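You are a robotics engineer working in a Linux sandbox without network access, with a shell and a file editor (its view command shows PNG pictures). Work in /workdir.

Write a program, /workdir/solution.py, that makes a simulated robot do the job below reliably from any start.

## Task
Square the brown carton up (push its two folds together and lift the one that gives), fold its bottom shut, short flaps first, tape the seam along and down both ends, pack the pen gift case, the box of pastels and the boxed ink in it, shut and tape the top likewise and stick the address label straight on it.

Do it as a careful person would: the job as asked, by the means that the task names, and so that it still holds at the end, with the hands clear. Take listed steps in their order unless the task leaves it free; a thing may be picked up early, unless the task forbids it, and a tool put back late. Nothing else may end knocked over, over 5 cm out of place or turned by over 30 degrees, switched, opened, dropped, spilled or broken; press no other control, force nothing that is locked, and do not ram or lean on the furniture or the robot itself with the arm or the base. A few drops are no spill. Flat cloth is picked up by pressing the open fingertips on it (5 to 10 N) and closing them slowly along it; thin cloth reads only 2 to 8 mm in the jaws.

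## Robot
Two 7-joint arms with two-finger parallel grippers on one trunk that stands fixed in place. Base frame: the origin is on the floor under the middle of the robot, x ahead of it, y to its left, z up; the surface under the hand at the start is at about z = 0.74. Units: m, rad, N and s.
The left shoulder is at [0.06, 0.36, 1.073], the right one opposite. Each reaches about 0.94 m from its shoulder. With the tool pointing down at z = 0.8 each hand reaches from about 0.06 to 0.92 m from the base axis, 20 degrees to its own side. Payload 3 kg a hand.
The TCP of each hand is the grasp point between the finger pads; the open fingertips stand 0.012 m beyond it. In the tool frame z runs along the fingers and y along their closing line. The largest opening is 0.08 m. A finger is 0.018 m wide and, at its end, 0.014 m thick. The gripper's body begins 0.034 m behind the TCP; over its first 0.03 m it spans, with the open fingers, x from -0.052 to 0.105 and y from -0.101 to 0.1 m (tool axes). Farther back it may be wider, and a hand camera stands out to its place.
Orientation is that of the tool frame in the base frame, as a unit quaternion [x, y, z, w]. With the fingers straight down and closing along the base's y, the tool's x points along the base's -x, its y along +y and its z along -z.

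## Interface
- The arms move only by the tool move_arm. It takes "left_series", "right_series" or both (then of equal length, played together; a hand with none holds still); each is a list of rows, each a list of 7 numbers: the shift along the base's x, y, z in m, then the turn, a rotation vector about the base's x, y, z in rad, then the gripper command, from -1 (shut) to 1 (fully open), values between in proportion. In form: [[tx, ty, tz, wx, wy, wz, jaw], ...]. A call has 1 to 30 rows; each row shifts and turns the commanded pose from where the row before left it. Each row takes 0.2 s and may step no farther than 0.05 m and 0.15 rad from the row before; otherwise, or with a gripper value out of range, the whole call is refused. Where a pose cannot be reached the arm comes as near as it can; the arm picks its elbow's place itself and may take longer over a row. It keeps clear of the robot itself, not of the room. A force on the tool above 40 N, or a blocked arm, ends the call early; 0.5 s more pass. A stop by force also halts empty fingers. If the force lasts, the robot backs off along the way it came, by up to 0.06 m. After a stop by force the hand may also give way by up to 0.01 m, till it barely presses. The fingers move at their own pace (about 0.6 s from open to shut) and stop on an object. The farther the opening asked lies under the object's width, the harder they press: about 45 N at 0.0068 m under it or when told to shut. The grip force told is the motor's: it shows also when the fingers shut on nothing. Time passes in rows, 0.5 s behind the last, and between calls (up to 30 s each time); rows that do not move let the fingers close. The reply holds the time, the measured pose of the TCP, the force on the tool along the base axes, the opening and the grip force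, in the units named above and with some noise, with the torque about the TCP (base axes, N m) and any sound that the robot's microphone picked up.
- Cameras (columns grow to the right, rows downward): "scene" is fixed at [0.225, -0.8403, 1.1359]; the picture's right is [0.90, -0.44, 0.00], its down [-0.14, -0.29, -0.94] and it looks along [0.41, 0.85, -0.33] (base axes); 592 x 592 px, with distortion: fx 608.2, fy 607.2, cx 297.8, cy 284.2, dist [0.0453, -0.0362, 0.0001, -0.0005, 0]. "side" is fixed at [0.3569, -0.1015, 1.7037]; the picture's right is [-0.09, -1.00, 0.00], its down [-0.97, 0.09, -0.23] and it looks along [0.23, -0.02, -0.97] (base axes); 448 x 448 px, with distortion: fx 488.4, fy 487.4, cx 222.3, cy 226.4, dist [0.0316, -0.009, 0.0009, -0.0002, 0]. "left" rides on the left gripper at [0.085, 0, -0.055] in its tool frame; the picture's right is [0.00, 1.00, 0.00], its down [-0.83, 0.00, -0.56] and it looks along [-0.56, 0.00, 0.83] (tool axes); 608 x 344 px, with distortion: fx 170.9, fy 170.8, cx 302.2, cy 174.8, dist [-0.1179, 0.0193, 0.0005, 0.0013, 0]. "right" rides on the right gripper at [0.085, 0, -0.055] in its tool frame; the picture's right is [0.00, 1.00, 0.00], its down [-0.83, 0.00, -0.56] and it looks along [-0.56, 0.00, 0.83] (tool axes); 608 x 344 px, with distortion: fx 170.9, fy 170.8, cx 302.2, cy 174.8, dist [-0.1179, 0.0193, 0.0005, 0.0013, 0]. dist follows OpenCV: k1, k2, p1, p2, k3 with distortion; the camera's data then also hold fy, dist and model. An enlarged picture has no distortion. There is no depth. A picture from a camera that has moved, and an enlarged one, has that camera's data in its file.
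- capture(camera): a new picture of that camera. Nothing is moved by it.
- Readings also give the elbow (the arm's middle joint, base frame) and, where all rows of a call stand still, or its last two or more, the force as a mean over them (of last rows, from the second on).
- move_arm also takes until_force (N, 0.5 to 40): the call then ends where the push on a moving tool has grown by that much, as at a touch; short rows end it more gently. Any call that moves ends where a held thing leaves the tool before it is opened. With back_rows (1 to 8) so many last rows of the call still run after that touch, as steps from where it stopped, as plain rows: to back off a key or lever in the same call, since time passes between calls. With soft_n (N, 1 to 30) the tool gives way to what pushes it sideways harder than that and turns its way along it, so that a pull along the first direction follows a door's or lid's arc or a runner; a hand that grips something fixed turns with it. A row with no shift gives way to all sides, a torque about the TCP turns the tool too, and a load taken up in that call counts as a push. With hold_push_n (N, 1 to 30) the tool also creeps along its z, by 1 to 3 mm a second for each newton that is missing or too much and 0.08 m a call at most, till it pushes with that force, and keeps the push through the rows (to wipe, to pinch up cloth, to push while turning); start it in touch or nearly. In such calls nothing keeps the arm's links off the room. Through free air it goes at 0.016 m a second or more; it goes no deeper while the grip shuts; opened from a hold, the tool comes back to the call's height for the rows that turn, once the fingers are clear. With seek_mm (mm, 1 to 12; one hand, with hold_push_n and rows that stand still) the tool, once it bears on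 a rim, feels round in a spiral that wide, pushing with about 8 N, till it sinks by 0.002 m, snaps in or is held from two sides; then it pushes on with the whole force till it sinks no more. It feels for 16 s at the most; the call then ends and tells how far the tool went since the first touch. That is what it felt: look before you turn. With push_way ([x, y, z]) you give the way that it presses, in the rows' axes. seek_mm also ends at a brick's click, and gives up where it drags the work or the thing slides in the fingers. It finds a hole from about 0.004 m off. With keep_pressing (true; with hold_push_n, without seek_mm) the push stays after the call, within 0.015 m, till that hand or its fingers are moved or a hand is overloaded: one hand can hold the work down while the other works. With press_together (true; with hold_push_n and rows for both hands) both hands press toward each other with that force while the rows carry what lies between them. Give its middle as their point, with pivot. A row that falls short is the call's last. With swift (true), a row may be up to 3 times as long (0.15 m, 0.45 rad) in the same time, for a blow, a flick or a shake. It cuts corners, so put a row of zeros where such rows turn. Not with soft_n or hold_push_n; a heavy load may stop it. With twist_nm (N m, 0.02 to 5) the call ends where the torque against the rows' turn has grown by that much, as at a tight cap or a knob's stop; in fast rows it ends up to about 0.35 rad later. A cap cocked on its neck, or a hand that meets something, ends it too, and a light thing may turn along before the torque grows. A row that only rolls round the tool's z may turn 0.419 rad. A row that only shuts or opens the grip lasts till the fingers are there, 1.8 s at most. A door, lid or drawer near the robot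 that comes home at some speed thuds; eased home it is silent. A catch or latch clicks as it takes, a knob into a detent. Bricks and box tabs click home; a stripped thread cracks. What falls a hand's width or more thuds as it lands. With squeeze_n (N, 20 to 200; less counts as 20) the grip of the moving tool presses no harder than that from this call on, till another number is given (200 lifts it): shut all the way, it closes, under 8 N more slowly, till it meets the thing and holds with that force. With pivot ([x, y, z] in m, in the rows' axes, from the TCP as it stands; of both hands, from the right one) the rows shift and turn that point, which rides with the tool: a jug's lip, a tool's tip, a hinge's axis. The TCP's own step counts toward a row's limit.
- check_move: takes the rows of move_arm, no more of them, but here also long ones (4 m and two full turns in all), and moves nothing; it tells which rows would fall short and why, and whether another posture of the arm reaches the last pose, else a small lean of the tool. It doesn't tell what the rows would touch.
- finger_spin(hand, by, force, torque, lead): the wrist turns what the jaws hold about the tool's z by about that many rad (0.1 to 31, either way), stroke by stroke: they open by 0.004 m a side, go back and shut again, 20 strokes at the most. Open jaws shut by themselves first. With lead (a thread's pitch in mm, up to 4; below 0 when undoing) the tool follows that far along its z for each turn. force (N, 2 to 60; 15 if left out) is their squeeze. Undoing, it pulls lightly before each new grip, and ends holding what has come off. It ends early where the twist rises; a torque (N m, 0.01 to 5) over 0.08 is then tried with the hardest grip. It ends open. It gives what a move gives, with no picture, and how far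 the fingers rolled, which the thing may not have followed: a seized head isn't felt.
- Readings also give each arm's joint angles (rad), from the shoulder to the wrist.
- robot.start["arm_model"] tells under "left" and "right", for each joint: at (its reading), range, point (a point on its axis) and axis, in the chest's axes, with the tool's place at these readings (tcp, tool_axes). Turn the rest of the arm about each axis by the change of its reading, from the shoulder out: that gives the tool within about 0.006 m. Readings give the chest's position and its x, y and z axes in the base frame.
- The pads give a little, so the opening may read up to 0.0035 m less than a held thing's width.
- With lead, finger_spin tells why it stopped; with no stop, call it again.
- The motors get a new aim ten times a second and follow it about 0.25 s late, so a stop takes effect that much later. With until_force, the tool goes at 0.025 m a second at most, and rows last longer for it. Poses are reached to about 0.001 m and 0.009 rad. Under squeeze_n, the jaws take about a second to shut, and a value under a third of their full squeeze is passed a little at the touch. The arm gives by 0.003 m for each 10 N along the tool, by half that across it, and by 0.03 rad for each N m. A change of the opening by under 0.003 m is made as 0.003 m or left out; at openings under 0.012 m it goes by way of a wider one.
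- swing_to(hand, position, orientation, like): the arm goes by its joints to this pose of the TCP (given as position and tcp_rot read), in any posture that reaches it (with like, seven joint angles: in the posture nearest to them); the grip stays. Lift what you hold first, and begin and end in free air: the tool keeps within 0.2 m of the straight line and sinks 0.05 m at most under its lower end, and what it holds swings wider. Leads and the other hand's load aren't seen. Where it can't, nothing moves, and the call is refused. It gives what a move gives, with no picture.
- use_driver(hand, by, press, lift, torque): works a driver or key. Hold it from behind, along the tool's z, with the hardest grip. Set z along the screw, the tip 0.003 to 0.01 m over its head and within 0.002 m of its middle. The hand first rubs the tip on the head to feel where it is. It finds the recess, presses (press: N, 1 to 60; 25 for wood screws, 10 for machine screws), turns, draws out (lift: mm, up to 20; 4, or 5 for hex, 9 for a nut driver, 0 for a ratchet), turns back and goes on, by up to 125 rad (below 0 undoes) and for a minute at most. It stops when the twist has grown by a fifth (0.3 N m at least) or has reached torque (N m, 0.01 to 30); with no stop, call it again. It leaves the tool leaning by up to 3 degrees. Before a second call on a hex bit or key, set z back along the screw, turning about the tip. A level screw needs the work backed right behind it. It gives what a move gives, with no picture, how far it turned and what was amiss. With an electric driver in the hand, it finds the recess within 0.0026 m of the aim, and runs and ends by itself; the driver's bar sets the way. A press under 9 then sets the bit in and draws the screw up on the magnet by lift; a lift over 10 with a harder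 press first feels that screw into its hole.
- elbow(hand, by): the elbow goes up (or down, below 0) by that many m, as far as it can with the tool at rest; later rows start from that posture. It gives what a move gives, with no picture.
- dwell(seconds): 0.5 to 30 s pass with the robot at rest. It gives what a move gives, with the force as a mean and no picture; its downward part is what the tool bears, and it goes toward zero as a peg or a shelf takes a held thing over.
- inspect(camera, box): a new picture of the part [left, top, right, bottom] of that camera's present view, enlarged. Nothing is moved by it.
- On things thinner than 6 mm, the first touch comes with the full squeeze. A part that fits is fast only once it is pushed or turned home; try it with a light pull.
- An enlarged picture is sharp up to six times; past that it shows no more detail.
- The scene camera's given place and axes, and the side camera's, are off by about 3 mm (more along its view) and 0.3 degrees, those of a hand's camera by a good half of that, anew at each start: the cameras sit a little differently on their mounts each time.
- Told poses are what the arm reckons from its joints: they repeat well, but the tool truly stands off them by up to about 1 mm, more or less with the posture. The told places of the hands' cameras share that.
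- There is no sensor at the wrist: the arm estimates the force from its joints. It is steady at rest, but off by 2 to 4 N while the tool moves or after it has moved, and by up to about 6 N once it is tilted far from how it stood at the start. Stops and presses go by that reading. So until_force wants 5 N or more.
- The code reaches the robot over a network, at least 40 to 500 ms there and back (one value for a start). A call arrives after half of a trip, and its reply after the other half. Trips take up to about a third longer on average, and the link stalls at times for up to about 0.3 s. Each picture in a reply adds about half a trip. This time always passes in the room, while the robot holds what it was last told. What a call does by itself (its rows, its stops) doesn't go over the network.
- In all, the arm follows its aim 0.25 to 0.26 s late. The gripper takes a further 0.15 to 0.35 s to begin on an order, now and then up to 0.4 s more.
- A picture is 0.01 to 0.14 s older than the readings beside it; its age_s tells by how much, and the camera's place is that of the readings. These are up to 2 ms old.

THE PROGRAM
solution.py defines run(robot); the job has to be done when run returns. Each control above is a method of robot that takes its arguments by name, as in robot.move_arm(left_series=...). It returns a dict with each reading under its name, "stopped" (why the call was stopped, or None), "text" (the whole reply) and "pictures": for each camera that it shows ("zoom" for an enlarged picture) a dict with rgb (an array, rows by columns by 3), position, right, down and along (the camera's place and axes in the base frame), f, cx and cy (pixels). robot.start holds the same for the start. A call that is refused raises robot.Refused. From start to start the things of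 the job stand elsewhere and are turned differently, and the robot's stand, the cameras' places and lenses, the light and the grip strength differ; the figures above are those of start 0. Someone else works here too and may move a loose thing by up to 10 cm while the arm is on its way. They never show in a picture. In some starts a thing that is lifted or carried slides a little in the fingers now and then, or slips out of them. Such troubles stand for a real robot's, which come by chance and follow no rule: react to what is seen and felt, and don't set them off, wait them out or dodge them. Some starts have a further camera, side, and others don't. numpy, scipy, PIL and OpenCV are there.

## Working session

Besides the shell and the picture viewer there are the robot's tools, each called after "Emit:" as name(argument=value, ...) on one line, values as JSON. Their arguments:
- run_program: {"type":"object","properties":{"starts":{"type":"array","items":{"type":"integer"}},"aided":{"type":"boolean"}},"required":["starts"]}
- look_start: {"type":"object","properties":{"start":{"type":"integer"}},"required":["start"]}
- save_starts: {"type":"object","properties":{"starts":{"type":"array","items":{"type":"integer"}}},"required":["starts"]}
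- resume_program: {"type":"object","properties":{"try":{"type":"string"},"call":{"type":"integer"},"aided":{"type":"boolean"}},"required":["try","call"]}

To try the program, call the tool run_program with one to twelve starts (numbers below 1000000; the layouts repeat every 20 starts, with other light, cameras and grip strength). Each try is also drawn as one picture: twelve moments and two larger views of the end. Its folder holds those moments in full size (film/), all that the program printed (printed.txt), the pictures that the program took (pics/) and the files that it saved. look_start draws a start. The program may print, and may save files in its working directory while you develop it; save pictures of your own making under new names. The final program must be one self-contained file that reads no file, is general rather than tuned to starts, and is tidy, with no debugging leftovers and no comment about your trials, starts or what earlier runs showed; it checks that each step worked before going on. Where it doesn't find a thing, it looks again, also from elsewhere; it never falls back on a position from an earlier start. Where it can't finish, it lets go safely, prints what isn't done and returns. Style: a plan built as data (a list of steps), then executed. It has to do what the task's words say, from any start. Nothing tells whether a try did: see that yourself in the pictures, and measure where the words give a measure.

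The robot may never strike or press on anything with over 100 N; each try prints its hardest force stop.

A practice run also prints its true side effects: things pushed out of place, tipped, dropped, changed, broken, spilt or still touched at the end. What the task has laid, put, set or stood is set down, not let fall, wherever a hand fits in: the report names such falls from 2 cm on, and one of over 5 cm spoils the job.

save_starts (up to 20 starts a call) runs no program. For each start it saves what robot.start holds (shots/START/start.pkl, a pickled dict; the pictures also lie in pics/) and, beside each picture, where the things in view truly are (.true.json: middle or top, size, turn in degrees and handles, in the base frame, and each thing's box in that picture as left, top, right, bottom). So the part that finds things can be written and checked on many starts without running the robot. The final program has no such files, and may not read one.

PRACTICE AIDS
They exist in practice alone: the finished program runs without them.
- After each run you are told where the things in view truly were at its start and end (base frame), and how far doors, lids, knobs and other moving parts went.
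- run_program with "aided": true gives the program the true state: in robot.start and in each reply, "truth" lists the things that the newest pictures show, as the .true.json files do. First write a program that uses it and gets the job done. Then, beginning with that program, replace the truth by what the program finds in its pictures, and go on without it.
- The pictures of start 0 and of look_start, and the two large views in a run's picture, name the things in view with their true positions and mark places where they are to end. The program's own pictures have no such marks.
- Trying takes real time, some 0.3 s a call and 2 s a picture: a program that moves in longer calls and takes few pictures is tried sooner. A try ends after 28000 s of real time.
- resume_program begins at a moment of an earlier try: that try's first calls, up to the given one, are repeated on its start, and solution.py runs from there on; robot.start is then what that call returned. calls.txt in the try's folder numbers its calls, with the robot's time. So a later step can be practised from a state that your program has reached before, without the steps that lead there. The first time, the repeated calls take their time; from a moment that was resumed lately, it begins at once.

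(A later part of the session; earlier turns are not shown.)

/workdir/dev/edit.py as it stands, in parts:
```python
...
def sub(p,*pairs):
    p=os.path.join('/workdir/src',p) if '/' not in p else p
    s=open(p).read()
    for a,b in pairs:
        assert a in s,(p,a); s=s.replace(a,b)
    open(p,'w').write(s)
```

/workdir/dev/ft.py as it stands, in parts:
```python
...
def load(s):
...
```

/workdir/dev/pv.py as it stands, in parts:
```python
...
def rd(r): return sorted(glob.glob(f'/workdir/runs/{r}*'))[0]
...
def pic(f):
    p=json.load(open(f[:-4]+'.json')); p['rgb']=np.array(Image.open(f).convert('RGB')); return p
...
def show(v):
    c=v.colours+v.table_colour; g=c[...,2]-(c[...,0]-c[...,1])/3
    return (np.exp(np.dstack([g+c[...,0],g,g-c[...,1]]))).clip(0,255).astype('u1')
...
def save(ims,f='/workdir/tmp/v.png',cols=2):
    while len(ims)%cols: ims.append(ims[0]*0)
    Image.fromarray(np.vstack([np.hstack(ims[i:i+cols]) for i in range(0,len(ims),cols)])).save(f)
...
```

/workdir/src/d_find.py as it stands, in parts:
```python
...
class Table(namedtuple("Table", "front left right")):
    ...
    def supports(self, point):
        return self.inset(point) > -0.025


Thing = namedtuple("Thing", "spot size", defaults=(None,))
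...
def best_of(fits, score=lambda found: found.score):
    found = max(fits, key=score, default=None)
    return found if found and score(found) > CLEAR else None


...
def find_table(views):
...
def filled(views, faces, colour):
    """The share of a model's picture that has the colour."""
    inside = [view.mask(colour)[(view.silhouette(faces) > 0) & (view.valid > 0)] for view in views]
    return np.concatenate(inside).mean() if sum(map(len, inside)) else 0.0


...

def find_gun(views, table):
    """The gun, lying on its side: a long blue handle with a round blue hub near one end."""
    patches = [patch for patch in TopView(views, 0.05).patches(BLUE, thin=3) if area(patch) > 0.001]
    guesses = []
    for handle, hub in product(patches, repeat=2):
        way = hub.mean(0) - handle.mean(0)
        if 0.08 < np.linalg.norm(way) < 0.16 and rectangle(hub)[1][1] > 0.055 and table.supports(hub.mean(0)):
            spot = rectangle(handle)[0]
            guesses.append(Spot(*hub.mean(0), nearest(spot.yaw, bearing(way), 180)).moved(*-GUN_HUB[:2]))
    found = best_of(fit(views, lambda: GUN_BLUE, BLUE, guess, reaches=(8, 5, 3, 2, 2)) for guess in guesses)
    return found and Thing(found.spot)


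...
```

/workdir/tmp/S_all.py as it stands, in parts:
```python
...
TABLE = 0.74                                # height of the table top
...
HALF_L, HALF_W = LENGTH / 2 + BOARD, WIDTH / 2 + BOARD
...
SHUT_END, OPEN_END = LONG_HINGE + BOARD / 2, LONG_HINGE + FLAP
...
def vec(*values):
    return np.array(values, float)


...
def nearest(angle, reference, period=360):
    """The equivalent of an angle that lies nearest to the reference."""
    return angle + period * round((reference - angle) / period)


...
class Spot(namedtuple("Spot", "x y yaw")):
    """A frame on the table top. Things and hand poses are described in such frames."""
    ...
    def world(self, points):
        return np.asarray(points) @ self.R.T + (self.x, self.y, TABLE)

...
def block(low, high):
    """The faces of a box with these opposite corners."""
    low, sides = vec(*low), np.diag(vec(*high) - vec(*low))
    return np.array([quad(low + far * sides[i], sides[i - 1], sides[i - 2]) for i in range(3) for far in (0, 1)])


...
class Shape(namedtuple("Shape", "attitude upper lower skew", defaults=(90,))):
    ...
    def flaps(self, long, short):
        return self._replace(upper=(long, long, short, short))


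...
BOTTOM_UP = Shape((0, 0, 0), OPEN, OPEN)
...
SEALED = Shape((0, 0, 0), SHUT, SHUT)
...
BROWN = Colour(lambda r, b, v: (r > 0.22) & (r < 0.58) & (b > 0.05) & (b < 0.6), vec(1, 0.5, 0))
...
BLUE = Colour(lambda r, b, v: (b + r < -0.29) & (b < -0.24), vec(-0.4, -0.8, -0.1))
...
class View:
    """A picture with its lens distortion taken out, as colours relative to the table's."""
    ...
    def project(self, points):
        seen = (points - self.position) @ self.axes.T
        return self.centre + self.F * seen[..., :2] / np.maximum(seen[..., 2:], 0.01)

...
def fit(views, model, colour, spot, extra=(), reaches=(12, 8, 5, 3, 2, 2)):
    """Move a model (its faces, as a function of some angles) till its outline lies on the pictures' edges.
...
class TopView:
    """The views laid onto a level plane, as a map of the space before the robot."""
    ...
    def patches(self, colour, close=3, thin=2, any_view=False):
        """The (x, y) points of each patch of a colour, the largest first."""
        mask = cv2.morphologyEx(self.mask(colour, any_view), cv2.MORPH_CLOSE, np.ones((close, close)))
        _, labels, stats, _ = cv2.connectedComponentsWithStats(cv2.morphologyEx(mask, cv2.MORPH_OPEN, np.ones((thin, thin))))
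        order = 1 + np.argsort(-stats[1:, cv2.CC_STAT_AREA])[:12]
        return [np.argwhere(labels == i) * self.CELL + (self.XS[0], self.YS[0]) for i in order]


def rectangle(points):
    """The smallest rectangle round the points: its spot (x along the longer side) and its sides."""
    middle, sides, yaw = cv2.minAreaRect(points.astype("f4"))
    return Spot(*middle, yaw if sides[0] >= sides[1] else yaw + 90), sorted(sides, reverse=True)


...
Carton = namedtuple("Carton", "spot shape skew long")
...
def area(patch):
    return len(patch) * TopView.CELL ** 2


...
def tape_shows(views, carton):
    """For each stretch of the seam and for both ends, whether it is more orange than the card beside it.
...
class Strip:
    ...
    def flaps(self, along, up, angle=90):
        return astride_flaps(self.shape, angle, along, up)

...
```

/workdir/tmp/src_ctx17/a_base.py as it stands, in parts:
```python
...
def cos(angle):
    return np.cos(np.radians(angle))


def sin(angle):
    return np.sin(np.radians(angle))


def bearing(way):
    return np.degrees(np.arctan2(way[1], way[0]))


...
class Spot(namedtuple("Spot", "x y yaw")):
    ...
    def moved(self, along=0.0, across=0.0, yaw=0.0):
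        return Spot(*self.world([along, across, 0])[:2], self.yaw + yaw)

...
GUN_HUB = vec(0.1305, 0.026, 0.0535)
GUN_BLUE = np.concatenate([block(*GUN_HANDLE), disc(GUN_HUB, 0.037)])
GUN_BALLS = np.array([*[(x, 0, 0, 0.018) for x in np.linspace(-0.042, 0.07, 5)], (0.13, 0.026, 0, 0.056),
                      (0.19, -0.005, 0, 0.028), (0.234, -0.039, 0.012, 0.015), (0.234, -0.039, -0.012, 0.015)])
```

```bash
cd /workdir && cat src/c_motion.py; grep -n -A14 "def gun_place" src/f_room.py; grep -n "GUN" src/f_room.py; cat dev/go
```

```text
# ---------------------------------------------------------------- motion

BASE = Spot(0, 0, 0)
TRAVEL, LOW_TRAVEL = 0.34, 0.26             # heights of a hand on its way
HOVER = 0.08                                # from this far over a thing a hand comes down with care
SIDES = {"left": -1, "right": 1}
PARKED = {"left": Pose(vec(0.42, 0.25, TRAVEL), down(160), 0.08), "right": Pose(vec(0.42, -0.56, TRAVEL), down(200), 0.08)}
MIDDLE_BEARING = {"left": 90, "right": 225}  # of the camera, in the wrist's range
# The hands point down or at each other. They change over in one place; of each posture, the tool's axes and the joints (rad) there.
CHANGING_PLACE = {"left": vec(0.48, -0.05, TRAVEL), "right": vec(0.48, -0.49, TRAVEL)}
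POSTURES = {"down": {"left": (down(140), [0.65, 0.11, 0.13, 1.91, -0.02, 1.13, 0.09]),
                     "right": (down(220), [-0.14, -0.34, -0.15, 2.4, -0.06, 1.07, -0.95])},
            "level": {"left": (tool(-Y, Z), [0.42, 0.1, 0.1, 2.35, 1.96, 1.22, 0.64]),
                      "right": (tool(Y, Z), [-0.36, 0.29, -0.41, 2.05, 1.06, 2.16, 0.61])}}
HAND_BALLS = np.array([*[(0, y, -0.055, 0.021) for y in np.linspace(-0.083, 0.083, 8)],
                       *[(0, y, -0.088, 0.028) for y in np.linspace(-0.076, 0.076, 6)],
                       (-0.04, 0, -0.068, 0.02), (0.055, 0, -0.07, 0.02), (0.093, 0, -0.072, 0.023),
                       (0, 0, -0.145, 0.047), (0, 0, -0.185, 0.052), (0, 0, -0.22, 0.052), (0, 0, -0.258, 0.056)])


def hand_balls(pose):
    """The hand as balls: x, y, z and radius."""
    fingers = [(0, side * (pose.width / 2 + 0.8 * r), z, r) for side in (-1, 1) for z, r in ((0.004, 0.009), (-0.011, 0.011), (-0.027, 0.014))]
    balls = np.vstack([fingers, HAND_BALLS])
    return np.c_[balls[:, :3] @ pose.R.T + pose.p, balls[:, 3]]


def wrists(hand, spot, poses):
    """Where the forearm ends in each of these poses."""
    fingers = np.array([pose.R[:, 2] for pose in poses]) @ spot.R.T
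    behind = spot.world([pose.p for pose in poses]) - 0.21 * fingers
    aside = np.cross(fingers, np.cross(SHOULDER[hand] - behind, fingers))
    return behind + 0.088 * aside / np.linalg.norm(aside, axis=1, keepdims=True)


def reach_margin(hand, spot, poses):
    """How far these poses are from stretching the arm, or from folding it up fully."""
    span = np.linalg.norm(wrists(hand, spot, poses) - SHOULDER[hand], axis=1)
    return min(0.718 - span.max(), span.min() - 0.2)


def wrist_bend(hand, spot, pose):
    """How far a hand that points down is bent in from the line of its forearm, with the elbow up."""
    way, fingers = wrists(hand, spot, [pose])[0] - SHOULDER[hand], spot.R @ pose.R[:, 2]
    span, out = np.linalg.norm(way), np.linalg.norm(way[:2])
    at_wrist = np.degrees(np.arccos(min((FOREARM ** 2 + span ** 2 - UPPER_ARM ** 2) / (2 * FOREARM * span), 1)))
    return bearing((out, way[2])) - at_wrist - FOREARM_CRANK - bearing((fingers[:2] @ way[:2] / out, fingers[2]))


def shoulder_room(balls):
    """The least distance between balls and the right arm's shoulder and column."""
    away = balls[:, :3] - SHOULDER["right"]
    gaps = np.minimum(np.linalg.norm(away, axis=1) - SHOULDER_RADIUS, np.linalg.norm(away[:, :2], axis=1) - COLUMN_RADIUS)
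    return (gaps - balls[:, 3]).min()


def raised(hand, pose, height):
    """A pose of the base frame at that height, drawn toward the shoulder as far as the arm's length demands."""
    pose, shoulder = pose._replace(p=np.r_[pose.p[:2], height]), np.r_[SHOULDER[hand][:2], height]
    nearer = (shifted(pose, share * (shoulder - pose.p)) for share in np.arange(0, 0.4, 0.01))
    return next((near for near in nearer if reach_margin(hand, BASE, [near]) > 0.015), pose)


def pair(pose_of, *case):
    """The poses of both hands, from a function of a hand's side."""
    return {hand: pose_of(side, *case) for hand, side in SIDES.items()}


def both(pose_of, *cases):
    """The ways of both hands, through each of these cases."""
    return {hand: [pose_of(side, *case) for case in cases] for hand, side in SIDES.items()}


def rotation_between(start, end):
    return Rotation.from_matrix(end @ start.T).as_rotvec()


class Body:
    """The robot, moved by hand poses that are given in a frame on the table."""

    def __init__(self, robot):
        self.robot, self.readings = robot, robot.start
        self.aim = {hand: self.pose(hand) for hand in HANDS}
        self.posture = "down"
        self.heard = ""
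        self.moves = 0
        self.wound_up = set()               # the arms that have fallen short since they were last swung

    def call(self, control, **arguments):
        reply = getattr(self.robot, control)(**arguments)
        self.heard += str(reply.get("heard") or "")
        if "left_position" in reply:
            self.readings = reply
            self.moves += 1
        return reply

    def pose(self, hand):
        R = Rotation.from_quat(self.readings[hand + "_tcp_rot"]).as_matrix()
        return Pose(vec(*self.readings[hand + "_position"]), R, self.opening(hand))

    def opening(self, hand):
        return float(self.readings[hand + "_opening"])

    def force(self, hand, frame=BASE):
        return vec(*self.readings[hand + "_contact_force"]) @ frame.R

    def aimed(self, hand, frame=BASE):
        return frame.inside(self.aim[hand])

    def settle(self):
        """Take the poses that the hands have as their aims."""
        self.aim = {hand: self.pose(hand)._replace(width=aim.width) for hand, aim in self.aim.items()}

    def rows(self, ways, step, swing):
        """Cut the ways into rows of move_arm, each with the poses that it leads to."""
        now, rows = dict(self.aim), []
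        for leg in range(max(map(len, ways.values()))):
            goals = {hand: Pose(*(old if new is None else new for old, new in zip(now[hand], way[min(leg, len(way) - 1)])))
                     for hand, way in ways.items()}
            changes = {hand: np.r_[goal.p - now[hand].p, rotation_between(now[hand].R, goal.R)] for hand, goal in goals.items()}
            count = int(max(max(np.linalg.norm(c[:3]) / step, np.degrees(np.linalg.norm(c[3:])) / swing) for c in changes.values()) + 0.999)
            for _ in range(max(count, 1)):
                row = {hand: change / max(count, 1) for hand, change in changes.items()}
                now = {**now, **{hand: Pose(now[hand].p + part[:3], Rotation.from_rotvec(part[3:]).as_matrix() @ now[hand].R, goals[hand].width)
                                 for hand, part in row.items()}}
                rows.append(({hand: [*part.tolist(), min(float(now[hand].width) / 0.04 - 1, 1.0)] for hand, part in row.items()}, now))
        return rows

    def move(self, frame, step=0.03, swing=7, left=None, right=None, jolted=False, **options):
        """Move through one pose or a list of them. True if a touch that was asked for ended the move.

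        A slow move goes on after one jolt, such as that of card which slips under a hand.
        """
        ways = {hand: [frame.pose(pose) for pose in (way if isinstance(way, list) else [way])]
                for hand, way in zip(HANDS, (left, right)) if way is not None}
        rows = self.rows(ways, step, swing)
        for first in range(0, len(rows), 30):
            part = rows[first:first + 30]
            reply = self.call("move_arm", **{hand + "_series": [row[hand] for row, _ in part] for hand in ways}, **options)
            self.aim = part[-1][1]
            short = [line for line in reply["text"].splitlines() if "out of reach" in line]
            if short or reply["stopped"]:
                self.settle()
                if short:
                    self.wound_up.update(line.split()[0] for line in short)
                    raise OutOfReach(short[0])
                jolt = re.search(r"row (\d+).*passed its limit", reply["stopped"])
                if jolt and step <= 0.01 and not jolted and "until_force" not in options:
                    rest = {hand: [BASE.inside(poses[hand]) for _, poses in rows[first + int(jolt[1]) - 1:]] for hand in HANDS}
                    return self.move(BASE, step, swing, **rest, jolted=True, **options)
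                require("as much as was asked" in reply["stopped"], reply["stopped"])
                return True
        return False

    def shift(self, hand, by, step=0.03, **options):
        return self.move(BASE, step, **{hand: shifted(self.aimed(hand), by)}, **options)

    def grip(self, hand, width, **options):
        """Open or shut the fingers; gives the opening."""
        self.move(BASE, **{hand: [self.aimed(hand)._replace(width=width)] * (7 if width == 0 else 4)}, **options)
        return self.opening(hand)

    def holds(self, hand):
        return self.aim[hand].width == 0 and self.opening(hand) > 0.012

    def lower(self, frame, force=10, **poses):
        """Go to poses that should be free."""
        require(not self.move(frame, 0.008, **poses, until_force=force), "something is in the hand's way")

    def reach_under(self, frame, way):
        """Move the left hand; the right elbow gives way where it has to."""
        for _ in range(3):
            try:
                return self.move(frame, left=way)
            except OutOfReach:
                self.call("elbow", hand="right", by=-0.04)
        return self.move(frame, left=way)

    def wait(self, seconds):
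        self.call("dwell", seconds=seconds)

    def rise(self, height=TRAVEL):
        self.settle()
        low = {hand: self.aimed(hand) for hand in HANDS if self.aimed(hand).p[2] < height - 0.02}
        if low:
            self.move(BASE, 0.04, **{hand: [shifted(pose, max(0.15 - pose.p[2], 0) * Z), raised(hand, pose, height)] for hand, pose in low.items()})

    def travel(self, frame, height=TRAVEL, step=0.045, **goals):
        """Bring hands that point more or less down up, round by the way the wrists allow, and over their goals."""
        self.rise(height)
        self.take_posture("down")
        starts, goals = {hand: self.aimed(hand) for hand in HANDS}, {hand: BASE.inside(frame.pose(goal)) for hand, goal in goals.items()}
        ends = {hand: raised(hand, goals[hand], max(height, goals[hand].p[2])).p if hand in goals else starts[hand].p for hand in HANDS}
        closing = np.linalg.norm(ends["left"] - ends["right"]) < min(0.36, np.linalg.norm(starts["left"].p - starts["right"].p))
        crowded = np.linalg.norm(starts["left"].p - starts["right"].p) < 0.3
        ways = {}
        for hand, goal in goals.items():
            start = starts[hand]
            first, last = (nearest(bearing(pose.R[:, 0]), MIDDLE_BEARING[hand]) for pose in (start, goal))
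            halfway = down((first + last) / 2) if abs(last - first) > 90 else Rotation.from_matrix([start.R, goal.R]).mean().as_matrix()
            shares = (0, 0, 1) if closing else (1, 1, 1) if crowded else (0.5, 1, 1)
            ways[hand] = [Pose(start.p + shares[0] * (ends[hand] - start.p), start.R, goal.width)] if crowded and not closing else []
            ways[hand] += [Pose(start.p + share * (ends[hand] - start.p), R, goal.width) for share, R in zip(shares, (halfway, goal.R, goal.R))]
        self.move(BASE, step, 8.4, **ways)

    def travel_alone(self, frame, hand, goal, height=TRAVEL):
        """Bring one hand over its goal, and the other out of its way."""
        self.travel(BASE, height, **{**PARKED, hand: BASE.inside(frame.pose(goal))})

    def take_posture(self, posture):
        if posture != self.posture:
            self.swing(posture)

    def swing(self, posture):
        """Bring both arms into a posture by their joints, however they have wound up."""
        places = {hand: Pose(CHANGING_PLACE[hand], R, 0.08) for hand, (R, _) in POSTURES[self.posture].items()}
        if self.posture == "down":
            self.travel(BASE, **places)
        else:
            self.move(BASE, 0.04, **places)
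        self.posture = posture
        for hand in HANDS:
            self.swing_arm(hand)

    def swing_arm(self, hand):
        R, joints = POSTURES[self.posture][hand]
        self.call("swing_to", hand=hand, position=BASE.world(CHANGING_PLACE[hand]).tolist(),
                  orientation=Rotation.from_matrix(R).as_quat().tolist(), like=joints)
        self.wound_up.discard(hand)
        self.settle()
75:def gun_place(gun, carton):
76-    """Where the gun is laid down: at its spot, or a little farther from the carton."""
77-    return max((gun.moved(0, -by) for by in (0, 0.01, 0.02, 0.03)), key=lambda spot: min(gun_room(spot, carton), MARGIN))
78-
79-
80-def packed_before(name):
81-    return list(GOODS)[:list(GOODS).index(name)] if name in GOODS else []
82-
83-
84-class Sweep:
85-    """The space that a part of the job takes, in its own frame."""
86-
87-    def __init__(self, left=(), right=(), faces=(), gun=()):
88-        self.poses = {"left": list(left), "right": [*right, *gun]}
89-        self.foreign = np.vstack([*map(hand_balls, left), *map(gun_balls, gun)])  # to the right arm
16:    if name == GUN:
153:        loose = [solids_of(name, self.loose[name]) for name in (GUN, *GOODS)]
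175:        solids, end = self.besides(GUN, FLAT), end._replace(yaw=nearest(end.yaw, start.yaw))
214:        return room if name == GUN or room < 0 else min(room, self.grasp(name, thing, carton)[1])
232:            room = min(self.room_of(name, thing._replace(spot=end), busy, carton), inset / 6 if name == GUN else MARGIN)
249:            for name in (GUN, *order):
#!/usr/bin/env python3
# go [plain] | go [from=RUN:STEP] [last=N] [stop=1] [snap=1]
import sys,glob,pickle
sys.path.insert(0,'/workdir/dev'); import mk
o=dict(a.split('=') if '=' in a else (a,1) for a in sys.argv[1:])
src=mk.source()
import lint; bad=lint.lint(); assert not bad,bad
if 'plain' not in o:
    res=None
    if 'from' in o:
        r,s=o['from'].split(':'); d=glob.glob(f'/workdir/runs/{r}*')[0]; res=f'{d}/state{int(s):02d}.pkl'
        f=open(d+'/calls.pkl','rb')
        while True:
            k,n,x=pickle.load(f)
            if k=='step' and x[0]==int(s): print('resume',d.split('/')[-1],'call',n,x); break
    src+=open('/workdir/dev/hook.py').read()+f"\nRESUME={res!r}; LAST={int(o.get('last',99))}; STOP_AT_TROUBLE={int(o.get('stop',0))}; SNAP={int(o.get('snap',0))}; AS={int(o.get('as',0))}\n"
if 'exp' in o: src+=f"AT={int(o.get('at',0))}\n"+open(o['exp']).read()
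compile(src,'solution.py','exec'); open('/workdir/solution.py','w').write(src)
```

```bash
cd /workdir; cat dev/hook.py; cat dev/tp.py; cat dev/pv.py; cat runs/146_start187/pics/433_right.json; sed -n 1,78p src/f_room.py
```

```text
# ================================================================ DEV HOOK
import pickle as _pk, sys as _sys, time as _time, traceback as _tb
_G = globals()


class _P(_pk.Pickler):
    def persistent_id(self, o):
        if isinstance(o, _Rec): return 'robot'
        if isinstance(o, type) and _G.get(o.__name__) is o: return o.__name__
        return None


class _Rec:
    def __init__(s, robot, n):
        s.r, s.start, s.Refused, s.n, s.out = robot, robot.start, robot.Refused, n, open('calls.pkl', 'wb')
        s.ev('start', {k: v for k, v in robot.start.items() if k not in ('pictures', 'arm_model')})
        s.job = None
    def ev(s, kind, data):
        _pk.dump((kind, s.n, data), s.out); s.out.flush()
    def __getattr__(s, name):
        def f(**kw):
            fr, chain = _sys._getframe(1), []
            while fr:
                if fr.f_code.co_name not in ('call', 'attempt', 'perform', 'run', '<lambda>', '<listcomp>', 'wrapped') and fr.f_globals is _G: chain.append((fr.f_code.co_name, fr.f_lineno))
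                fr = fr.f_back
            cpu = _time.process_time()
            try:
                r = getattr(s.r, name)(**kw)
            except s.Refused as e:
                s.ev('refused', (name, chain, str(e))); raise
            s.n += 1
            s.ev('call', dict(name=name, chain=chain, kw=kw, cpu=cpu, r={k: v for k, v in r.items() if k not in ('pictures',)}))
            return r
        return f


def _plain(o):
    if isinstance(o, tuple): return [_plain(x) for x in o]
    if isinstance(o, np.ndarray): return o.tolist()
    return o


def zoom(job, at, size=0.35, cam='scene'):
    rec = job.body.robot
    if not hasattr(zoom, cam): setattr(zoom, cam, rec.capture(camera=cam)['pictures'][cam])
    c = getattr(zoom, cam); d = np.array(at) - c['position']; z = d @ c['along']
    H, W = c['rgb'].shape[:2]; h = min(size * c['f'] / z / 2, H / 2 - 1)
    u, v = np.clip(c['cx'] + c['f'] * (d @ c['right']) / z, h, W - h), np.clip(c['cy'] + c['f'] * (d @ c['down']) / z, h, H - h)
    rec.inspect(camera=cam, box=[int(u - h), int(v - h), int(u + h), int(v + h)])


def run(robot):
    rec = _Rec(robot, 0)
    job, first = Job(rec), 0
    if RESUME:
        class U(_pk.Unpickler):
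            def persistent_load(self, k): return rec if k == 'robot' else _G[k]
        first, rec.n, old = U(open(RESUME, 'rb')).load()
        first = AS or first
        for a, b in ((job.body, old.body), (job.eyes, old.eyes)): a.__dict__.update({k: v for k, v in b.__dict__.items() if k != 'body'})
        job.__dict__.update({k: v for k, v in old.__dict__.items() if k not in ('body', 'eyes')})
    def spy(cls, name):
        f = getattr(cls, name)
        def wrapped(self, *a, **k):
            r = f(self, *a, **k)
            rec.ev(name, dict(args=[_plain(x) for x in a if not callable(x) and not isinstance(x, list)], result=_plain(r) if name != 'clearing' else [(n, _plain(tuple(w)), h.hand, h.pinch) for _, n, w, h in r], carton=_plain(job.carton)))
            return r
        setattr(cls, name, wrapped)
    for cls, name in ((Job, 'observe'), (Job, 'find'), (Job, 'hover'), (Strip, 'feel'), (Job, 'is_taped'), (Eyes, 'search'), (Room, 'clearing'), (Room, 'working_spot'), (Room, 'squaring_spot')):
        if name == 'working_spot' or name == 'squaring_spot':
            f = getattr(cls, name)
            def g(self, *a, f=f, name=name):
                r = f(self, *a); rec.ev(name, dict(args=[], result=_plain(r))); return r
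            setattr(cls, name, g)
        elif hasattr(cls, name): spy(cls, name)
    global attempt
    _attempt = attempt
    def attempt(robot, says, action, *arguments):
        try:
            action(*arguments)
        except (Trouble, robot.Refused) as trouble:
            rec.ev('trouble', (says, str(trouble)))
            print(f'{says}: {str(trouble)[:90]}')
            if SNAP: rec.capture(camera='scene')
            if STOP_AT_TROUBLE and 'left the tool' not in str(trouble): raise SystemExit
            return False
        return True
    if 'exp' in _G:
        rec.n = AT or rec.n
        if 'left_position' in robot.start: job.body.readings = robot.start
        if AT:
            job.body.aim = {h: job.body.pose(h)._replace(width=0.0 if job.body.readings[h + '_grasp_force'] > 5 else job.body.opening(h)) for h in HANDS}
        try: exp(job)
        except (Trouble, robot.Refused) as e: print('exp:', str(e)[:150]); rec.capture(camera='scene')
        return
    try:
        for index, step in list(enumerate(PLAN))[first:LAST + 1]:
            last, vs, job.eyes.last, job.eyes.views = job.eyes.last, job.eyes.views, None, []
            _P(open(f'state{index:02d}.pkl', 'wb')).dump((index, rec.n, job))
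            job.eyes.last, job.eyes.views = last, vs
            rec.ev('step', (index, step.says))
            if not perform(rec, job, step):
                attempt(rec, 'let go', job.let_go)
                print('Not done:', step.says)
                return
            if SNAP > 1 and step.do is Job.tape: attempt(rec, 'ends', ends, job)
        index += 1
        job.eyes.last, job.eyes.views = None, []
        _P(open(f'state{index:02d}.pkl', 'wb')).dump((index, rec.n, job))
        rec.ev('step', (index, 'end'))
        print('Done.')
    except SystemExit:
        print('stopped')


def ends(job):
    b = job.body; f = job.carton.spot; z = job.carton.shape.middle
    vs = job.eyes.look_from(f, pair(over_end, job.carton.shape, 0.135, 0, 0.06)); legs = []
    for v, s in zip(vs, (-1, 1)):
        ds = np.arange(0.006, 0.095, 0.001)
        t = sample((v.colours @ ORANGE.contrast).astype('f4'), v.project(f.world([[(s * HALF_L, q * y, z + SHUT_END - d) for y in (0.007, 0.012, 0.04, 0.05) for q in (-1, 1)] for d in ds])))
        t = (t[:, :4] - t[:, 4:]).mean(1) > 0.14
        legs.append([int(round(1000 * d)) for d in ds[1:][t[1:] != t[:-1]]])
    print('legs', legs)
    for hand, side in SIDES.items() if SNAP > 2 else ():
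        target = f.world([side * HALF_L, 0, z + 0.015])
        pose = BASE.inside(f.pose(Pose(vec(side * 0.115, 0, z + 0.11), down(90 - 90 * side), 0.08)))
        b.travel_alone(BASE, hand, pose); b.move(BASE, **{hand: raised(hand, pose, pose.p[2])})
        c = b.call('capture', camera=hand)['pictures'][hand]; d = target - c['position']; k = d @ c['along']
        u, v = c['cx'] + c['f'] * (d @ c['right']) / k, c['cy'] + c['f'] * (d @ c['down']) / k
        b.call('inspect', camera=hand, box=[int(u - 88), int(v - 50), int(u + 88), int(v + 50)])
"""tp RUN...: unfolded pictures of each taped seam, with the tape's edges"""
import sys; sys.path.insert(0,'/workdir/dev')
from pv import *
out=[]
for d in sorted(sum((glob.glob(f'/workdir/runs/{r}*') for r in sys.argv[1:]),[])):
    r=d.split('/')[-1]; ev=lg.events(d); groups={}; step=0; carton=None; grip=0
    for k,n,x in ev:
        if k=='step': step=x[0]
        if k=='is_taped': carton=x['carton']
        if k=='call':
            ch=[c[0] for c in x['chain']]
            if 'take_gun' in ch and 'grip' in ch: grip=x['r']['right_grasp_force']
            if 'ends' in ch and x['name']=='capture': groups.setdefault(step,(carton,grip,[]))[2].append(n)
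    for step,(c,grip,calls) in groups.items():
        try: job=state(r,step+1)
        except Exception as e: print(r,step,e); continue
        vs=views(r,calls,job); f=job.carton.spot; z=job.carton.shape.middle+SHUT_END
        s=np.arange(-0.165,0.1655,0.001); y=np.arange(-0.075,0.0755,0.001)
        P=np.zeros((len(y),len(s),3)); P[...,0]=s.clip(-HALF_L,HALF_L); P[...,1]=y[:,None]; P[...,2]=z-(abs(s)-HALF_L).clip(0)
        ims=[cv2.remap(show(v),*v.project(f.world(P)).astype('f4').transpose(2,0,1),cv2.INTER_LINEAR) for v in vs]
        ts=[cv2.remap((v.colours@ORANGE.contrast).astype('f4'),*v.project(f.world(P)).astype('f4').transpose(2,0,1),cv2.INTER_LINEAR) for v in vs]
        im=np.where((s<0)[None,:,None],*ims).copy(); t=np.where(s<0,*ts); o=''
        for a in(-.125,-.085,.085,.125):
            p=t[:,abs(s-a)<.006].mean(1); k=np.r_[-np.ones(8),np.ones(8),np.zeros(32),np.ones(8),-np.ones(8)]
            c=np.convolve(p,k,'same')[40:-40]; o+=' %+3d'%(1000*y[40+c.argmax()])
        cv2.putText(im,f'{r[:3]}_{r[9:]} s{step} g{grip:.0f}',(2,12),0,.45,(255,255,0),1); im[75,::6]=(0,255,255)
        out.append((grip,r,step,o,im))
out.sort(key=lambda q:q[:3])
for q in out: print('%.0f'%q[0],*q[1:4])
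save([q[4] for q in out][:24],cols=4)
"""helpers: load program, states and views of a run"""
import sys,glob,json,pickle; sys.path.insert(0,'/workdir/dev'); import mk; S=mk.load(); globals().update({k:v for k,v in S.__dict__.items() if k[0]!='_'})
from PIL import Image
def rd(r): return sorted(glob.glob(f'/workdir/runs/{r}*'))[0]
def state(r,i):
    class U(pickle.Unpickler):
        def persistent_load(s,k): return None if k=='robot' else getattr(S,k)
    return U(open(f'{rd(r)}/state{i:02d}.pkl','rb')).load()[2]
def pic(f):
    p=json.load(open(f[:-4]+'.json')); p['rgb']=np.array(Image.open(f).convert('RGB')); return p
def view(r,n,job=None):
    f=glob.glob(f'{rd(r)}/pics/{int(n):03d}_*.png')[0]; h='left' if 'left' in f else 'right'
    return View(pic(f),job.eyes.table_colour[h] if job else None)
def show(v):
    c=v.colours+v.table_colour; g=c[...,2]-(c[...,0]-c[...,1])/3
    return (np.exp(np.dstack([g+c[...,0],g,g-c[...,1]]))).clip(0,255).astype('u1')
def draw(im,v,faces,col=(255,0,0)):
    for q in v.project(faces): cv2.polylines(im,[np.round(q.clip(-9999,9999)).astype('i4')],True,col,1)
    return im
def save(ims,f='/workdir/tmp/v.png',cols=2):
    while len(ims)%cols: ims.append(ims[0]*0)
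    Image.fromarray(np.vstack([np.hstack(ims[i:i+cols]) for i in range(0,len(ims),cols)])).save(f)
import lg
def picno(r):
    """call number -> picture file, for captures"""
    d=rd(r); fs=sorted((f for f in glob.glob(d+'/pics/*.png') if not f.split('/')[-1].startswith('000')),key=lambda f:int(f.split('/')[-1].split('_')[0]))
    caps=[n for k,n,x in lg.events(d) if k=='call' and x['name'] in('capture','inspect')]
    return dict(zip(caps,fs[len(fs)-len(caps):]))
def views(r,calls,job):
    m=picno(r); out=[]; last=None
    for k,n,x in lg.events(rd(r)):
        if k=='start': last=x
        if k=='call' and 'left_position' in x['r']: last=x['r']
        if k=='call' and n in calls:
            h='left' if 'left' in m[n] else 'right'; job.body.readings=last
            v=View(pic(m[n]),job.eyes.table_colour[h],np.vstack([hand_balls(job.body.pose(o)) for o in HANDS])); v.position+=job.body.pose(h).R@job.eyes.offset[h]; out.append(v)
    return out
def crop(im,v,p,w=100,h=70,f=1.5):
    u=v.project(vec(*p)).astype(int).clip((w,h),(700-w,460-h)); return cv2.resize(im[u[1]-h:u[1]+h,u[0]-w:u[0]+w],None,fx=f,fy=f)
{"position": [0.3745, -0.59, 1.0552], "right": [0.0007, 1.0, 0.0059], "down": [0.8275, -0.0039, 0.5614], "along": [0.5614, 0.0044, -0.8275], "f": 170.9, "cx": 302.2, "cy": 174.8, "fy": 170.8, "dist": [-0.1179, 0.0193, 0.0005, 0.0013, 0], "model": "radial", "age_s": 0.027}

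# ---------------------------------------------------------------- room to work

Solid = namedtuple("Solid", "middle R half")
Slide = namedtuple("Slide", "room name way hold")
MARGIN, SCANT = 0.012, 0.006                # room that is sought, and room that will do


def solid(spot, low, high, lean=0.0):
    R = spot.R @ turn(Y, lean)
    return Solid(spot.world([0, 0, 0]) + R @ (vec(*low) + high) / 2, R, (vec(*high) - low) / 2)


def solids_of(name, thing):
    if name == GUN:
        boxes = [((-0.058, -0.012, 0), (0.075, 0.03, 0.046)), ((0.075, -0.032, 0), (0.185, 0.082, 0.058)), ((0.185, -0.055, 0), (0.25, 0.01, 0.058))]
    elif name == FLAT:
        boxes = [((-FLAT_HALF, -OPEN_END, 0), (FLAT_HALF, OPEN_END, 0.008))]
    elif name == CARTON:
        boxes = [((-HALF_L, -HALF_W, 0), (HALF_L, HALF_W, SHUT_END + OPEN_END)), ((-HALF_L, -HALF_W - FLAP, 0.09), (HALF_L, HALF_W + FLAP, 0.12))]
    else:
        boxes = [(vec(*thing.size) * (-0.5, -0.5, 0), vec(*thing.size) * (0.5, 0.5, 1))]
    return [solid(thing.spot, *box) for box in boxes]


def placed(spot, balls):
    return np.c_[spot.world(balls[:, :3]), balls[:, 3]]


def clearance(balls, solids):
    """The least distance between balls and solids; below 0 where they overlap."""
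    gaps = [1.0]
    for middle, R, half in solids:
        beyond = abs((balls[:, :3] - middle) @ R) - half
        gaps.append((np.linalg.norm(np.maximum(beyond, 0), axis=1) + np.minimum(beyond.max(1), 0) - balls[:, 3]).min())
    return min(gaps)


def face_balls(faces, spacing=0.03):
    """Faces as a net of points."""
    nets = []
    for corner, next_a, _, next_b in faces:
        a, b = (np.linspace(corner * 0, end - corner, 2 + int(np.linalg.norm(end - corner) / spacing)) for end in (next_a, next_b))
        nets.append((corner + a[:, None] + b).reshape(-1, 3))
    points = np.vstack(nets)
    return np.c_[points, np.zeros(len(points))]


FLAT_BALLS = face_balls(FLAT_FACES[-1:])


def descent_balls(pose):
    return np.vstack([hand_balls(shifted(pose, up * Z)) for up in (0, 0.035, 0.07)])


def hand_room(hand, pose, spots, solids):
    """The least room that a hand has in a pose, and above it, in each of these frames. A degree of the wrist's range counts as 2 mm."""
    balls = descent_balls(pose)
    turned = max(abs(nearest(spot.yaw + bearing(pose.R[:, 0]) - MIDDLE_BEARING[hand], 0)) for spot in spots)
    bent = min(wrist_bend(hand, spot, pose) for spot in spots)
    return min(clearance(np.vstack([placed(spot, balls) for spot in spots]), solids), 0.002 * min(145 - turned, bent + 36),
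               *(reach_margin(hand, spot, [pose]) for spot in spots))


def clear_of_other_hand(hand, spots):
    return all(spot.distance(Spot(*pose.p)) > 0.32 for other, pose in PARKED.items() if other != hand for spot in spots)


def gun_room(gun, carton):
    """The room between the carton and the hand that lays the gun down."""
    return clearance(placed(gun, descent_balls(on_gun())), solids_of(CARTON, Thing(carton))[:1])


def gun_place(gun, carton):
    """Where the gun is laid down: at its spot, or a little farther from the carton."""
    return max((gun.moved(0, -by) for by in (0, 0.01, 0.02, 0.03)), key=lambda spot: min(gun_room(spot, carton), MARGIN))
```

```bash
cd /workdir && cat > dev/tp2.py <<'E'
"""tp2 RUN...: unfolded pictures of each taped seam, from a plain run's own pictures"""
import sys; sys.path.insert(0,'/workdir/dev')
from pv import *
from multiprocessing import Pool
def one(d):
    r=d.split('/')[-1]; fs={int(f.split('/')[-1][:3]):f for f in glob.glob(d+'/pics/*.png') if '/000_' not in f}
    pairs=[(fs[n],fs[n+1]) for n in sorted(fs) if 'left' in fs[n] and 'right' in fs.get(n+1,'')]
    tc=[View(pic(f)).table_colour for f in pairs[0]]; res=[]
    for name,shape in (('bottom',BOTTOM_UP.flaps(90,90)),('top',SEALED)):
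        best=None
        for p in (pairs[8:len(pairs)-8] if name=='bottom' else pairs[-7:]):
            ps=[json.load(open(f[:-4]+'.json'))['position'] for f in p]; mid=(vec(*ps[0])+ps[1])/2
            if abs(ps[0][2]-1.165)>0.004 or abs(ps[0][0]-ps[1][0])>.01: continue
            vs=[View(pic(f),c) for f,c in zip(p,tc)]
            f=max((fit(vs,shape.faces,BROWN,Spot(*mid[:2],yaw)) for yaw in (-140,-130,-120)),key=lambda f:f.score)
            k=tape_shows(vs,Carton(f.spot,shape,90,(90,90))).sum()
            if f.score>.6 and k>3 and (not best or k>best[0]): best=(k,f,vs,p)
        if not best: print(r,name,'none'); continue
        k,f,vs,p=best; f=f.spot; z=shape.middle+SHUT_END
        nxt=pairs[pairs.index(p)+1] if p!=pairs[-1] else p
        if abs(json.load(open(nxt[0][:-4]+'.json'))['position'][2]-(TABLE+z+.135))<.004: vs=[View(pic(g),c) for g,c in zip(nxt,tc)]
        s=np.arange(-0.18,0.1805,0.001); y=np.arange(-0.075,0.0755,0.001)
        P=np.zeros((len(y),len(s),3)); P[...,0]=s.clip(-HALF_L,HALF_L); P[...,1]=y[:,None]; P[...,2]=z-(abs(s)-HALF_L).clip(0)
        ims=[cv2.remap(show(v),*v.project(f.world(P)).astype('f4').transpose(2,0,1),cv2.INTER_LINEAR) for v in vs]
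        im=np.where((s<0)[None,:,None],*ims).astype('f4'); im=(im*135/im[...,0].mean()).clip(0,255).astype('u1')
        cv2.putText(im,f'{r[9:]} {name}',(2,12),0,.45,(255,255,0),1); im[75,::6]=(0,255,255); im[::6,72]=im[::6,288]=(0,255,255); res.append(im)
    return res
with Pool(6) as P_: out=sum(P_.map(one,sorted(sum((glob.glob(f'/workdir/runs/{r}*') for r in sys.argv[1:]),[]))),[])
save(out[:24],cols=4)
E
time python dev/tp2.py 146
```

```text
146_start187 top none
real	0m18.225s
user	0m33.344s
sys	0m0.898s
```

View /workdir/tmp/v.png

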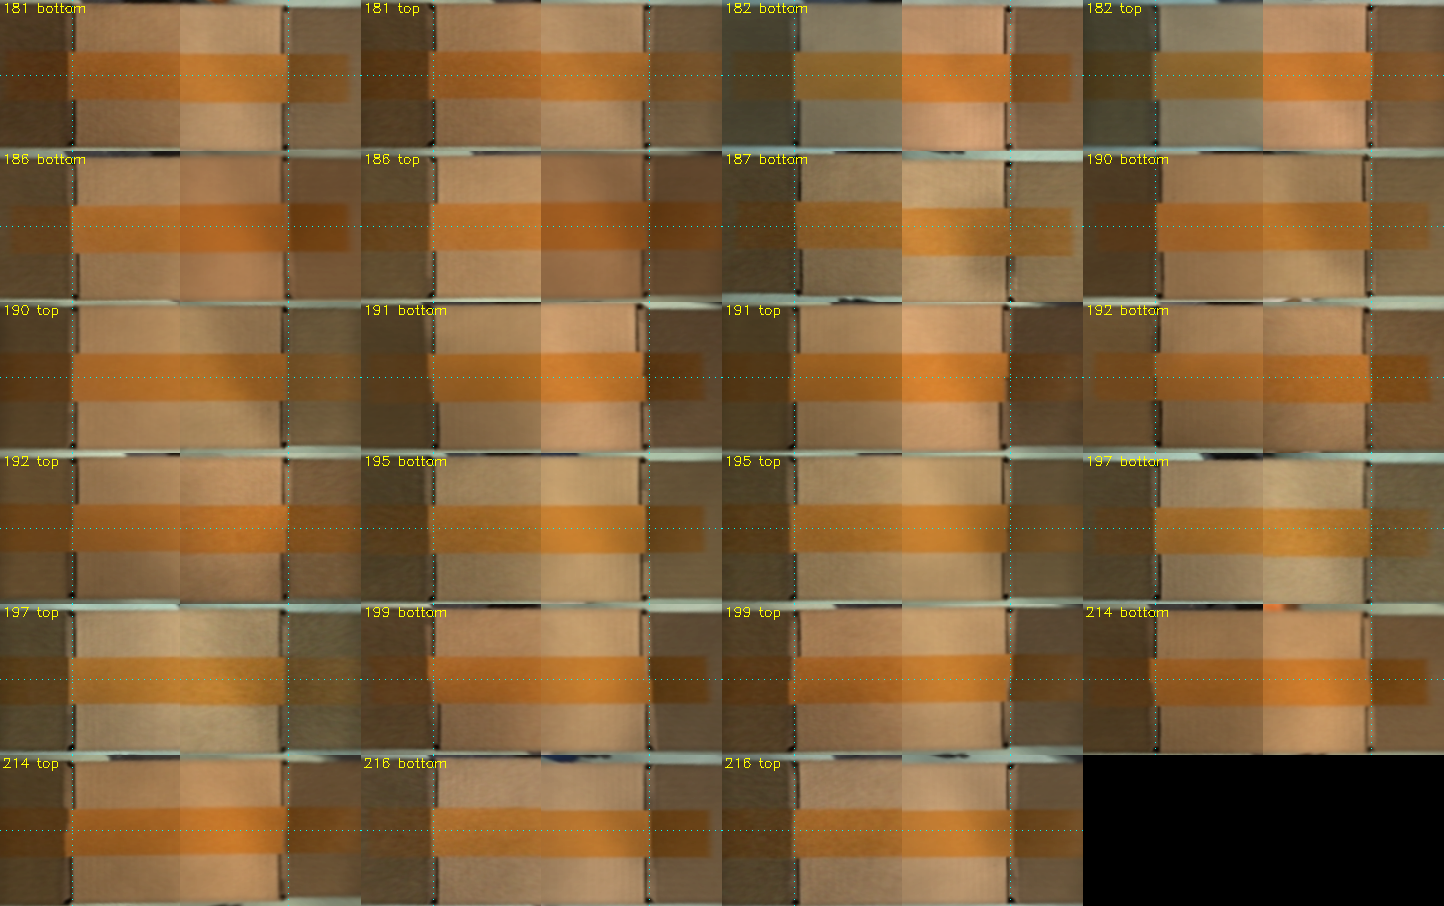

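```bash
cd /workdir && cat > tmp/t30.py <<'E'
import sys; sys.path.insert(0,'/workdir/dev')
from pv import *
d=rd('146_start187'); tc=View(pic(d+'/pics/004_right.png')).table_colour
ims=[]
for n in (433,435,437,440,442,445):
    v=View(pic(f'{d}/pics/{n}_right.png'),tc)
    H=block((-0.056,-0.011,0.012),(0.071,0.011,0.039))
    ps=[p for p in TopView([v],0.035).patches(BLUE,thin=3) if area(p)>0.0005]
    print(n,[(np.round(rectangle(p)[0],3).tolist(),np.round(rectangle(p)[1],3).tolist()) for p in ps])
    p=min(ps,key=lambda p:np.linalg.norm(p.mean(0)-(0.5,-0.68))); s=rectangle(p)[0]; s=s._replace(yaw=nearest(s.yaw,49,180))
    f=fit([v],lambda:H,BLUE,s,reaches=(8,5,3,2,2)); print('  ',np.round(f.spot,3),round(f.score,2))
    xs=np.arange(-.1,.3,.001); ys=np.arange(.12,-.12,-.001)
    P=np.dstack([*np.meshgrid(xs,ys),np.full((len(ys),len(xs)),.053)])
    im=cv2.remap(show(v),*v.project(f.spot.world(P)).astype('f4').transpose(2,0,1),cv2.INTER_LINEAR); im[::20,::20]=(255,0,0); im[120,::4]=im[::4,100]=(255,255,0); ims.append(im)
save(ims,cols=3)
E
python tmp/t30.py
```

```text
433 [([0.485, -0.67, 46.975], [0.119, 0.031]), ([0.617, -0.864, 180.0], [0.105, 0.051]), ([0.63, -0.616, 45.0], [0.053, 0.019])]
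   [ 0.486 -0.674 45.332] 0.68
435 [([0.624, -0.872, 180.0], [0.108, 0.048]), ([0.49, -0.672, 47.726], [0.123, 0.023]), ([0.624, -0.601, 45.0], [0.062, 0.019])]
   [ 0.488 -0.675 48.541] 0.92
437 [([0.491, -0.675, 49.764], [0.121, 0.034]), ([0.631, -0.862, 0.0], [0.105, 0.027]), ([0.615, -0.593, 45.0], [0.055, 0.021])]
   [ 0.486 -0.676 48.961] 0.8
440 [([0.485, -0.672, 45.0], [0.117, 0.03]), ([0.584, -0.871, 90.0], [0.051, 0.033]), ([0.627, -0.613, 45.0], [0.049, 0.019])]
   [ 0.486 -0.676 45.69 ] 0.72
442 [([0.484, -0.664, 45.0], [0.125, 0.038]), ([0.627, -0.626, 45.0], [0.047, 0.017])]
   [ 0.487 -0.675 46.739] 0.65
445 [([0.484, -0.677, 47.726], [0.107, 0.032]), ([0.617, -0.866, 180.0], [0.069, 0.048]), ([0.663, -0.86, 180.0], [0.054, 0.036]), ([0.599, -0.604, 51.34], [0.055, 0.021])]
   [ 0.485 -0.67  49.339] 0.69
```

View /workdir/tmp/v.png

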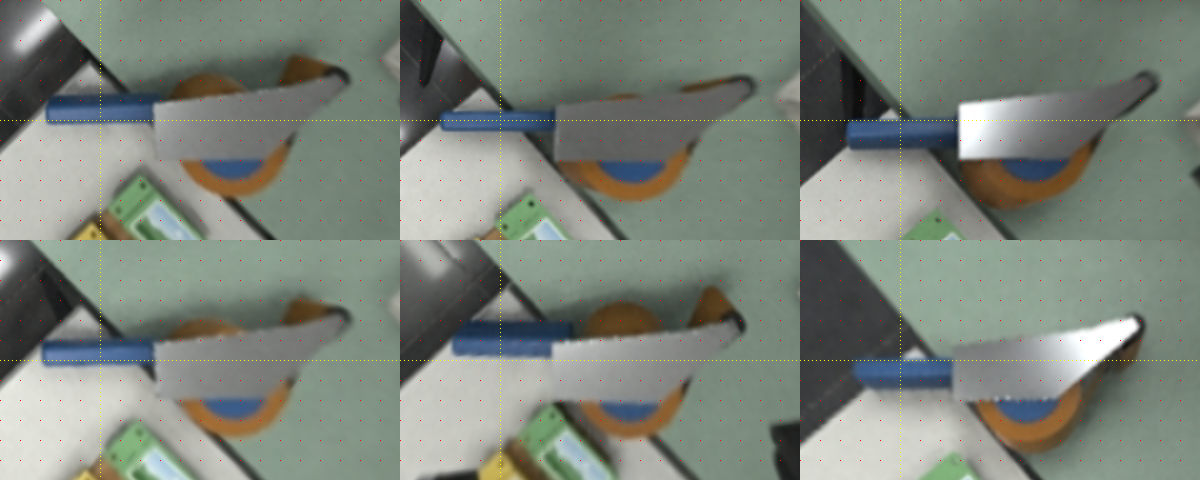

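```bash
cd /workdir && ls -d runs/*start167 runs/*start47 runs/*start147 2>/dev/null; python - <<'E'
import sys; sys.path.insert(0,'dev')
from edit import sub
sub('src/a_base.py',('''GUN_BALLS = np''','''GUN_OVERTURNED = np.concatenate([block((-0.056, -0.011, 0.012), (0.058, 0.011, 0.039)),    # its plate hides most of the hub
                                 [[GUN_HUB * (1, -1, 1) + 0.037 * vec(cos(a), -sin(a), 0) for a in (20, 67, 113, 160)]]])
GUN_BALLS = np'''))
sub('src/d_find.py',('''def find_gun(views, table):
    """The gun, lying on its side: a long blue handle with a round blue hub near one end."""
    patches = [patch for patch in TopView(views, 0.05).patches(BLUE, thin=3) if area(patch) > 0.001]
    guesses = []
    for handle, hub in product(patches, repeat=2):
        way = hub.mean(0) - handle.mean(0)
        if 0.08 < np.linalg.norm(way) < 0.16 and rectangle(hub)[1][1] > 0.055 and table.supports(hub.mean(0)):
            spot = rectangle(handle)[0]
            guesses.append(Spot(*hub.mean(0), nearest(spot.yaw, bearing(way), 180)).moved(*-GUN_HUB[:2]))
    found = best_of(fit(views, lambda: GUN_BLUE, BLUE, guess, reaches=(8, 5, 3, 2, 2)) for guess in guesses)
    return found and Thing(found.spot)
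''','''def handles_and_hubs(views, table, least_area):
    """Pairs of blue patches that lie as far apart as the gun's handle and hub: the handle's spot, and the hub's patch."""
    patches = [patch for patch in TopView(views, 0.05).patches(BLUE, thin=3) if area(patch) > least_area]
    for handle, hub in product(patches, repeat=2):
        way, spot = hub.mean(0) - handle.mean(0), rectangle(handle)[0]
        if 0.08 < np.linalg.norm(way) < 0.16 and table.supports(hub.mean(0)):
            yield spot._replace(yaw=nearest(spot.yaw, bearing(way), 180)), hub


def find_gun(views, table):
    """The gun, lying on its plate: a long blue handle with a round blue hub near one end."""
    guesses = [Spot(*hub.mean(0), handle.yaw).moved(*-GUN_HUB[:2]) for handle, hub in handles_and_hubs(views, table, 0.001) if rectangle(hub)[1][1] > 0.055]
    found = best_of(fit(views, lambda: GUN_BLUE, BLUE, guess, reaches=(8, 5, 3, 2, 2)) for guess in guesses)
    return found and Thing(found.spot)


def find_overturned_gun(views, table):
    """The spot of the gun's handle, when its plate is up."""
    fits = (fit(views, lambda: GUN_OVERTURNED, BLUE, handle, reaches=(8, 5, 3, 2, 2)) for handle, _ in handles_and_hubs(views, table, 0.0004))
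    found = best_of(found for found in fits if filled(views, found.spot.world(GUN_OVERTURNED[-1:]), BLUE) > 0.4)
    return found and found.spot
'''))
E
cat > tmp/t31.py <<'E'
import sys; sys.path.insert(0,'/workdir/dev')
from pv import *
d=rd('146_start187'); vs=[View(pic(d+f'/pics/{n}.png')) for n in ('003_left','004_right')]; tc=vs[1].table_colour; table=find_table(vs); print(table,[v.table_colour.round(4).tolist() for v in vs])
for n in (22,26,38,172,175,433,435,437,440,442,445):
    v=View(pic(f'{d}/pics/{n:03d}_right.png'),tc)
    a,b=find_gun([v],table),find_overturned_gun([v],table)
    print(n,a and np.round(a.spot,3),b and np.round(b,3))
E
python tmp/t31.py
```

```text
runs/126_start47
runs/140_start167
Table(front=np.float64(0.267), left=np.float64(0.256), right=np.float64(-0.647)) [[-0.1615000069141388, 0.09709999710321426, 4.543300151824951], [-0.133200004696846, 0.11129999905824661, 4.784299850463867]]
22 [ 0.391 -0.546  9.932] None
26 [ 0.392 -0.547 10.526] None
38 [ 0.493 -0.604  9.824] None
172 [ 0.493 -0.605  9.789] None
175 [ 0.493 -0.604  9.685] None
433 None [ 0.486 -0.675 45.178]
435 None [ 0.488 -0.674 47.958]
437 None [ 0.489 -0.673 48.598]
440 None [ 0.486 -0.675 45.795]
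442 None [ 0.493 -0.665 43.366]
445 None [ 0.484 -0.672 48.519]
```

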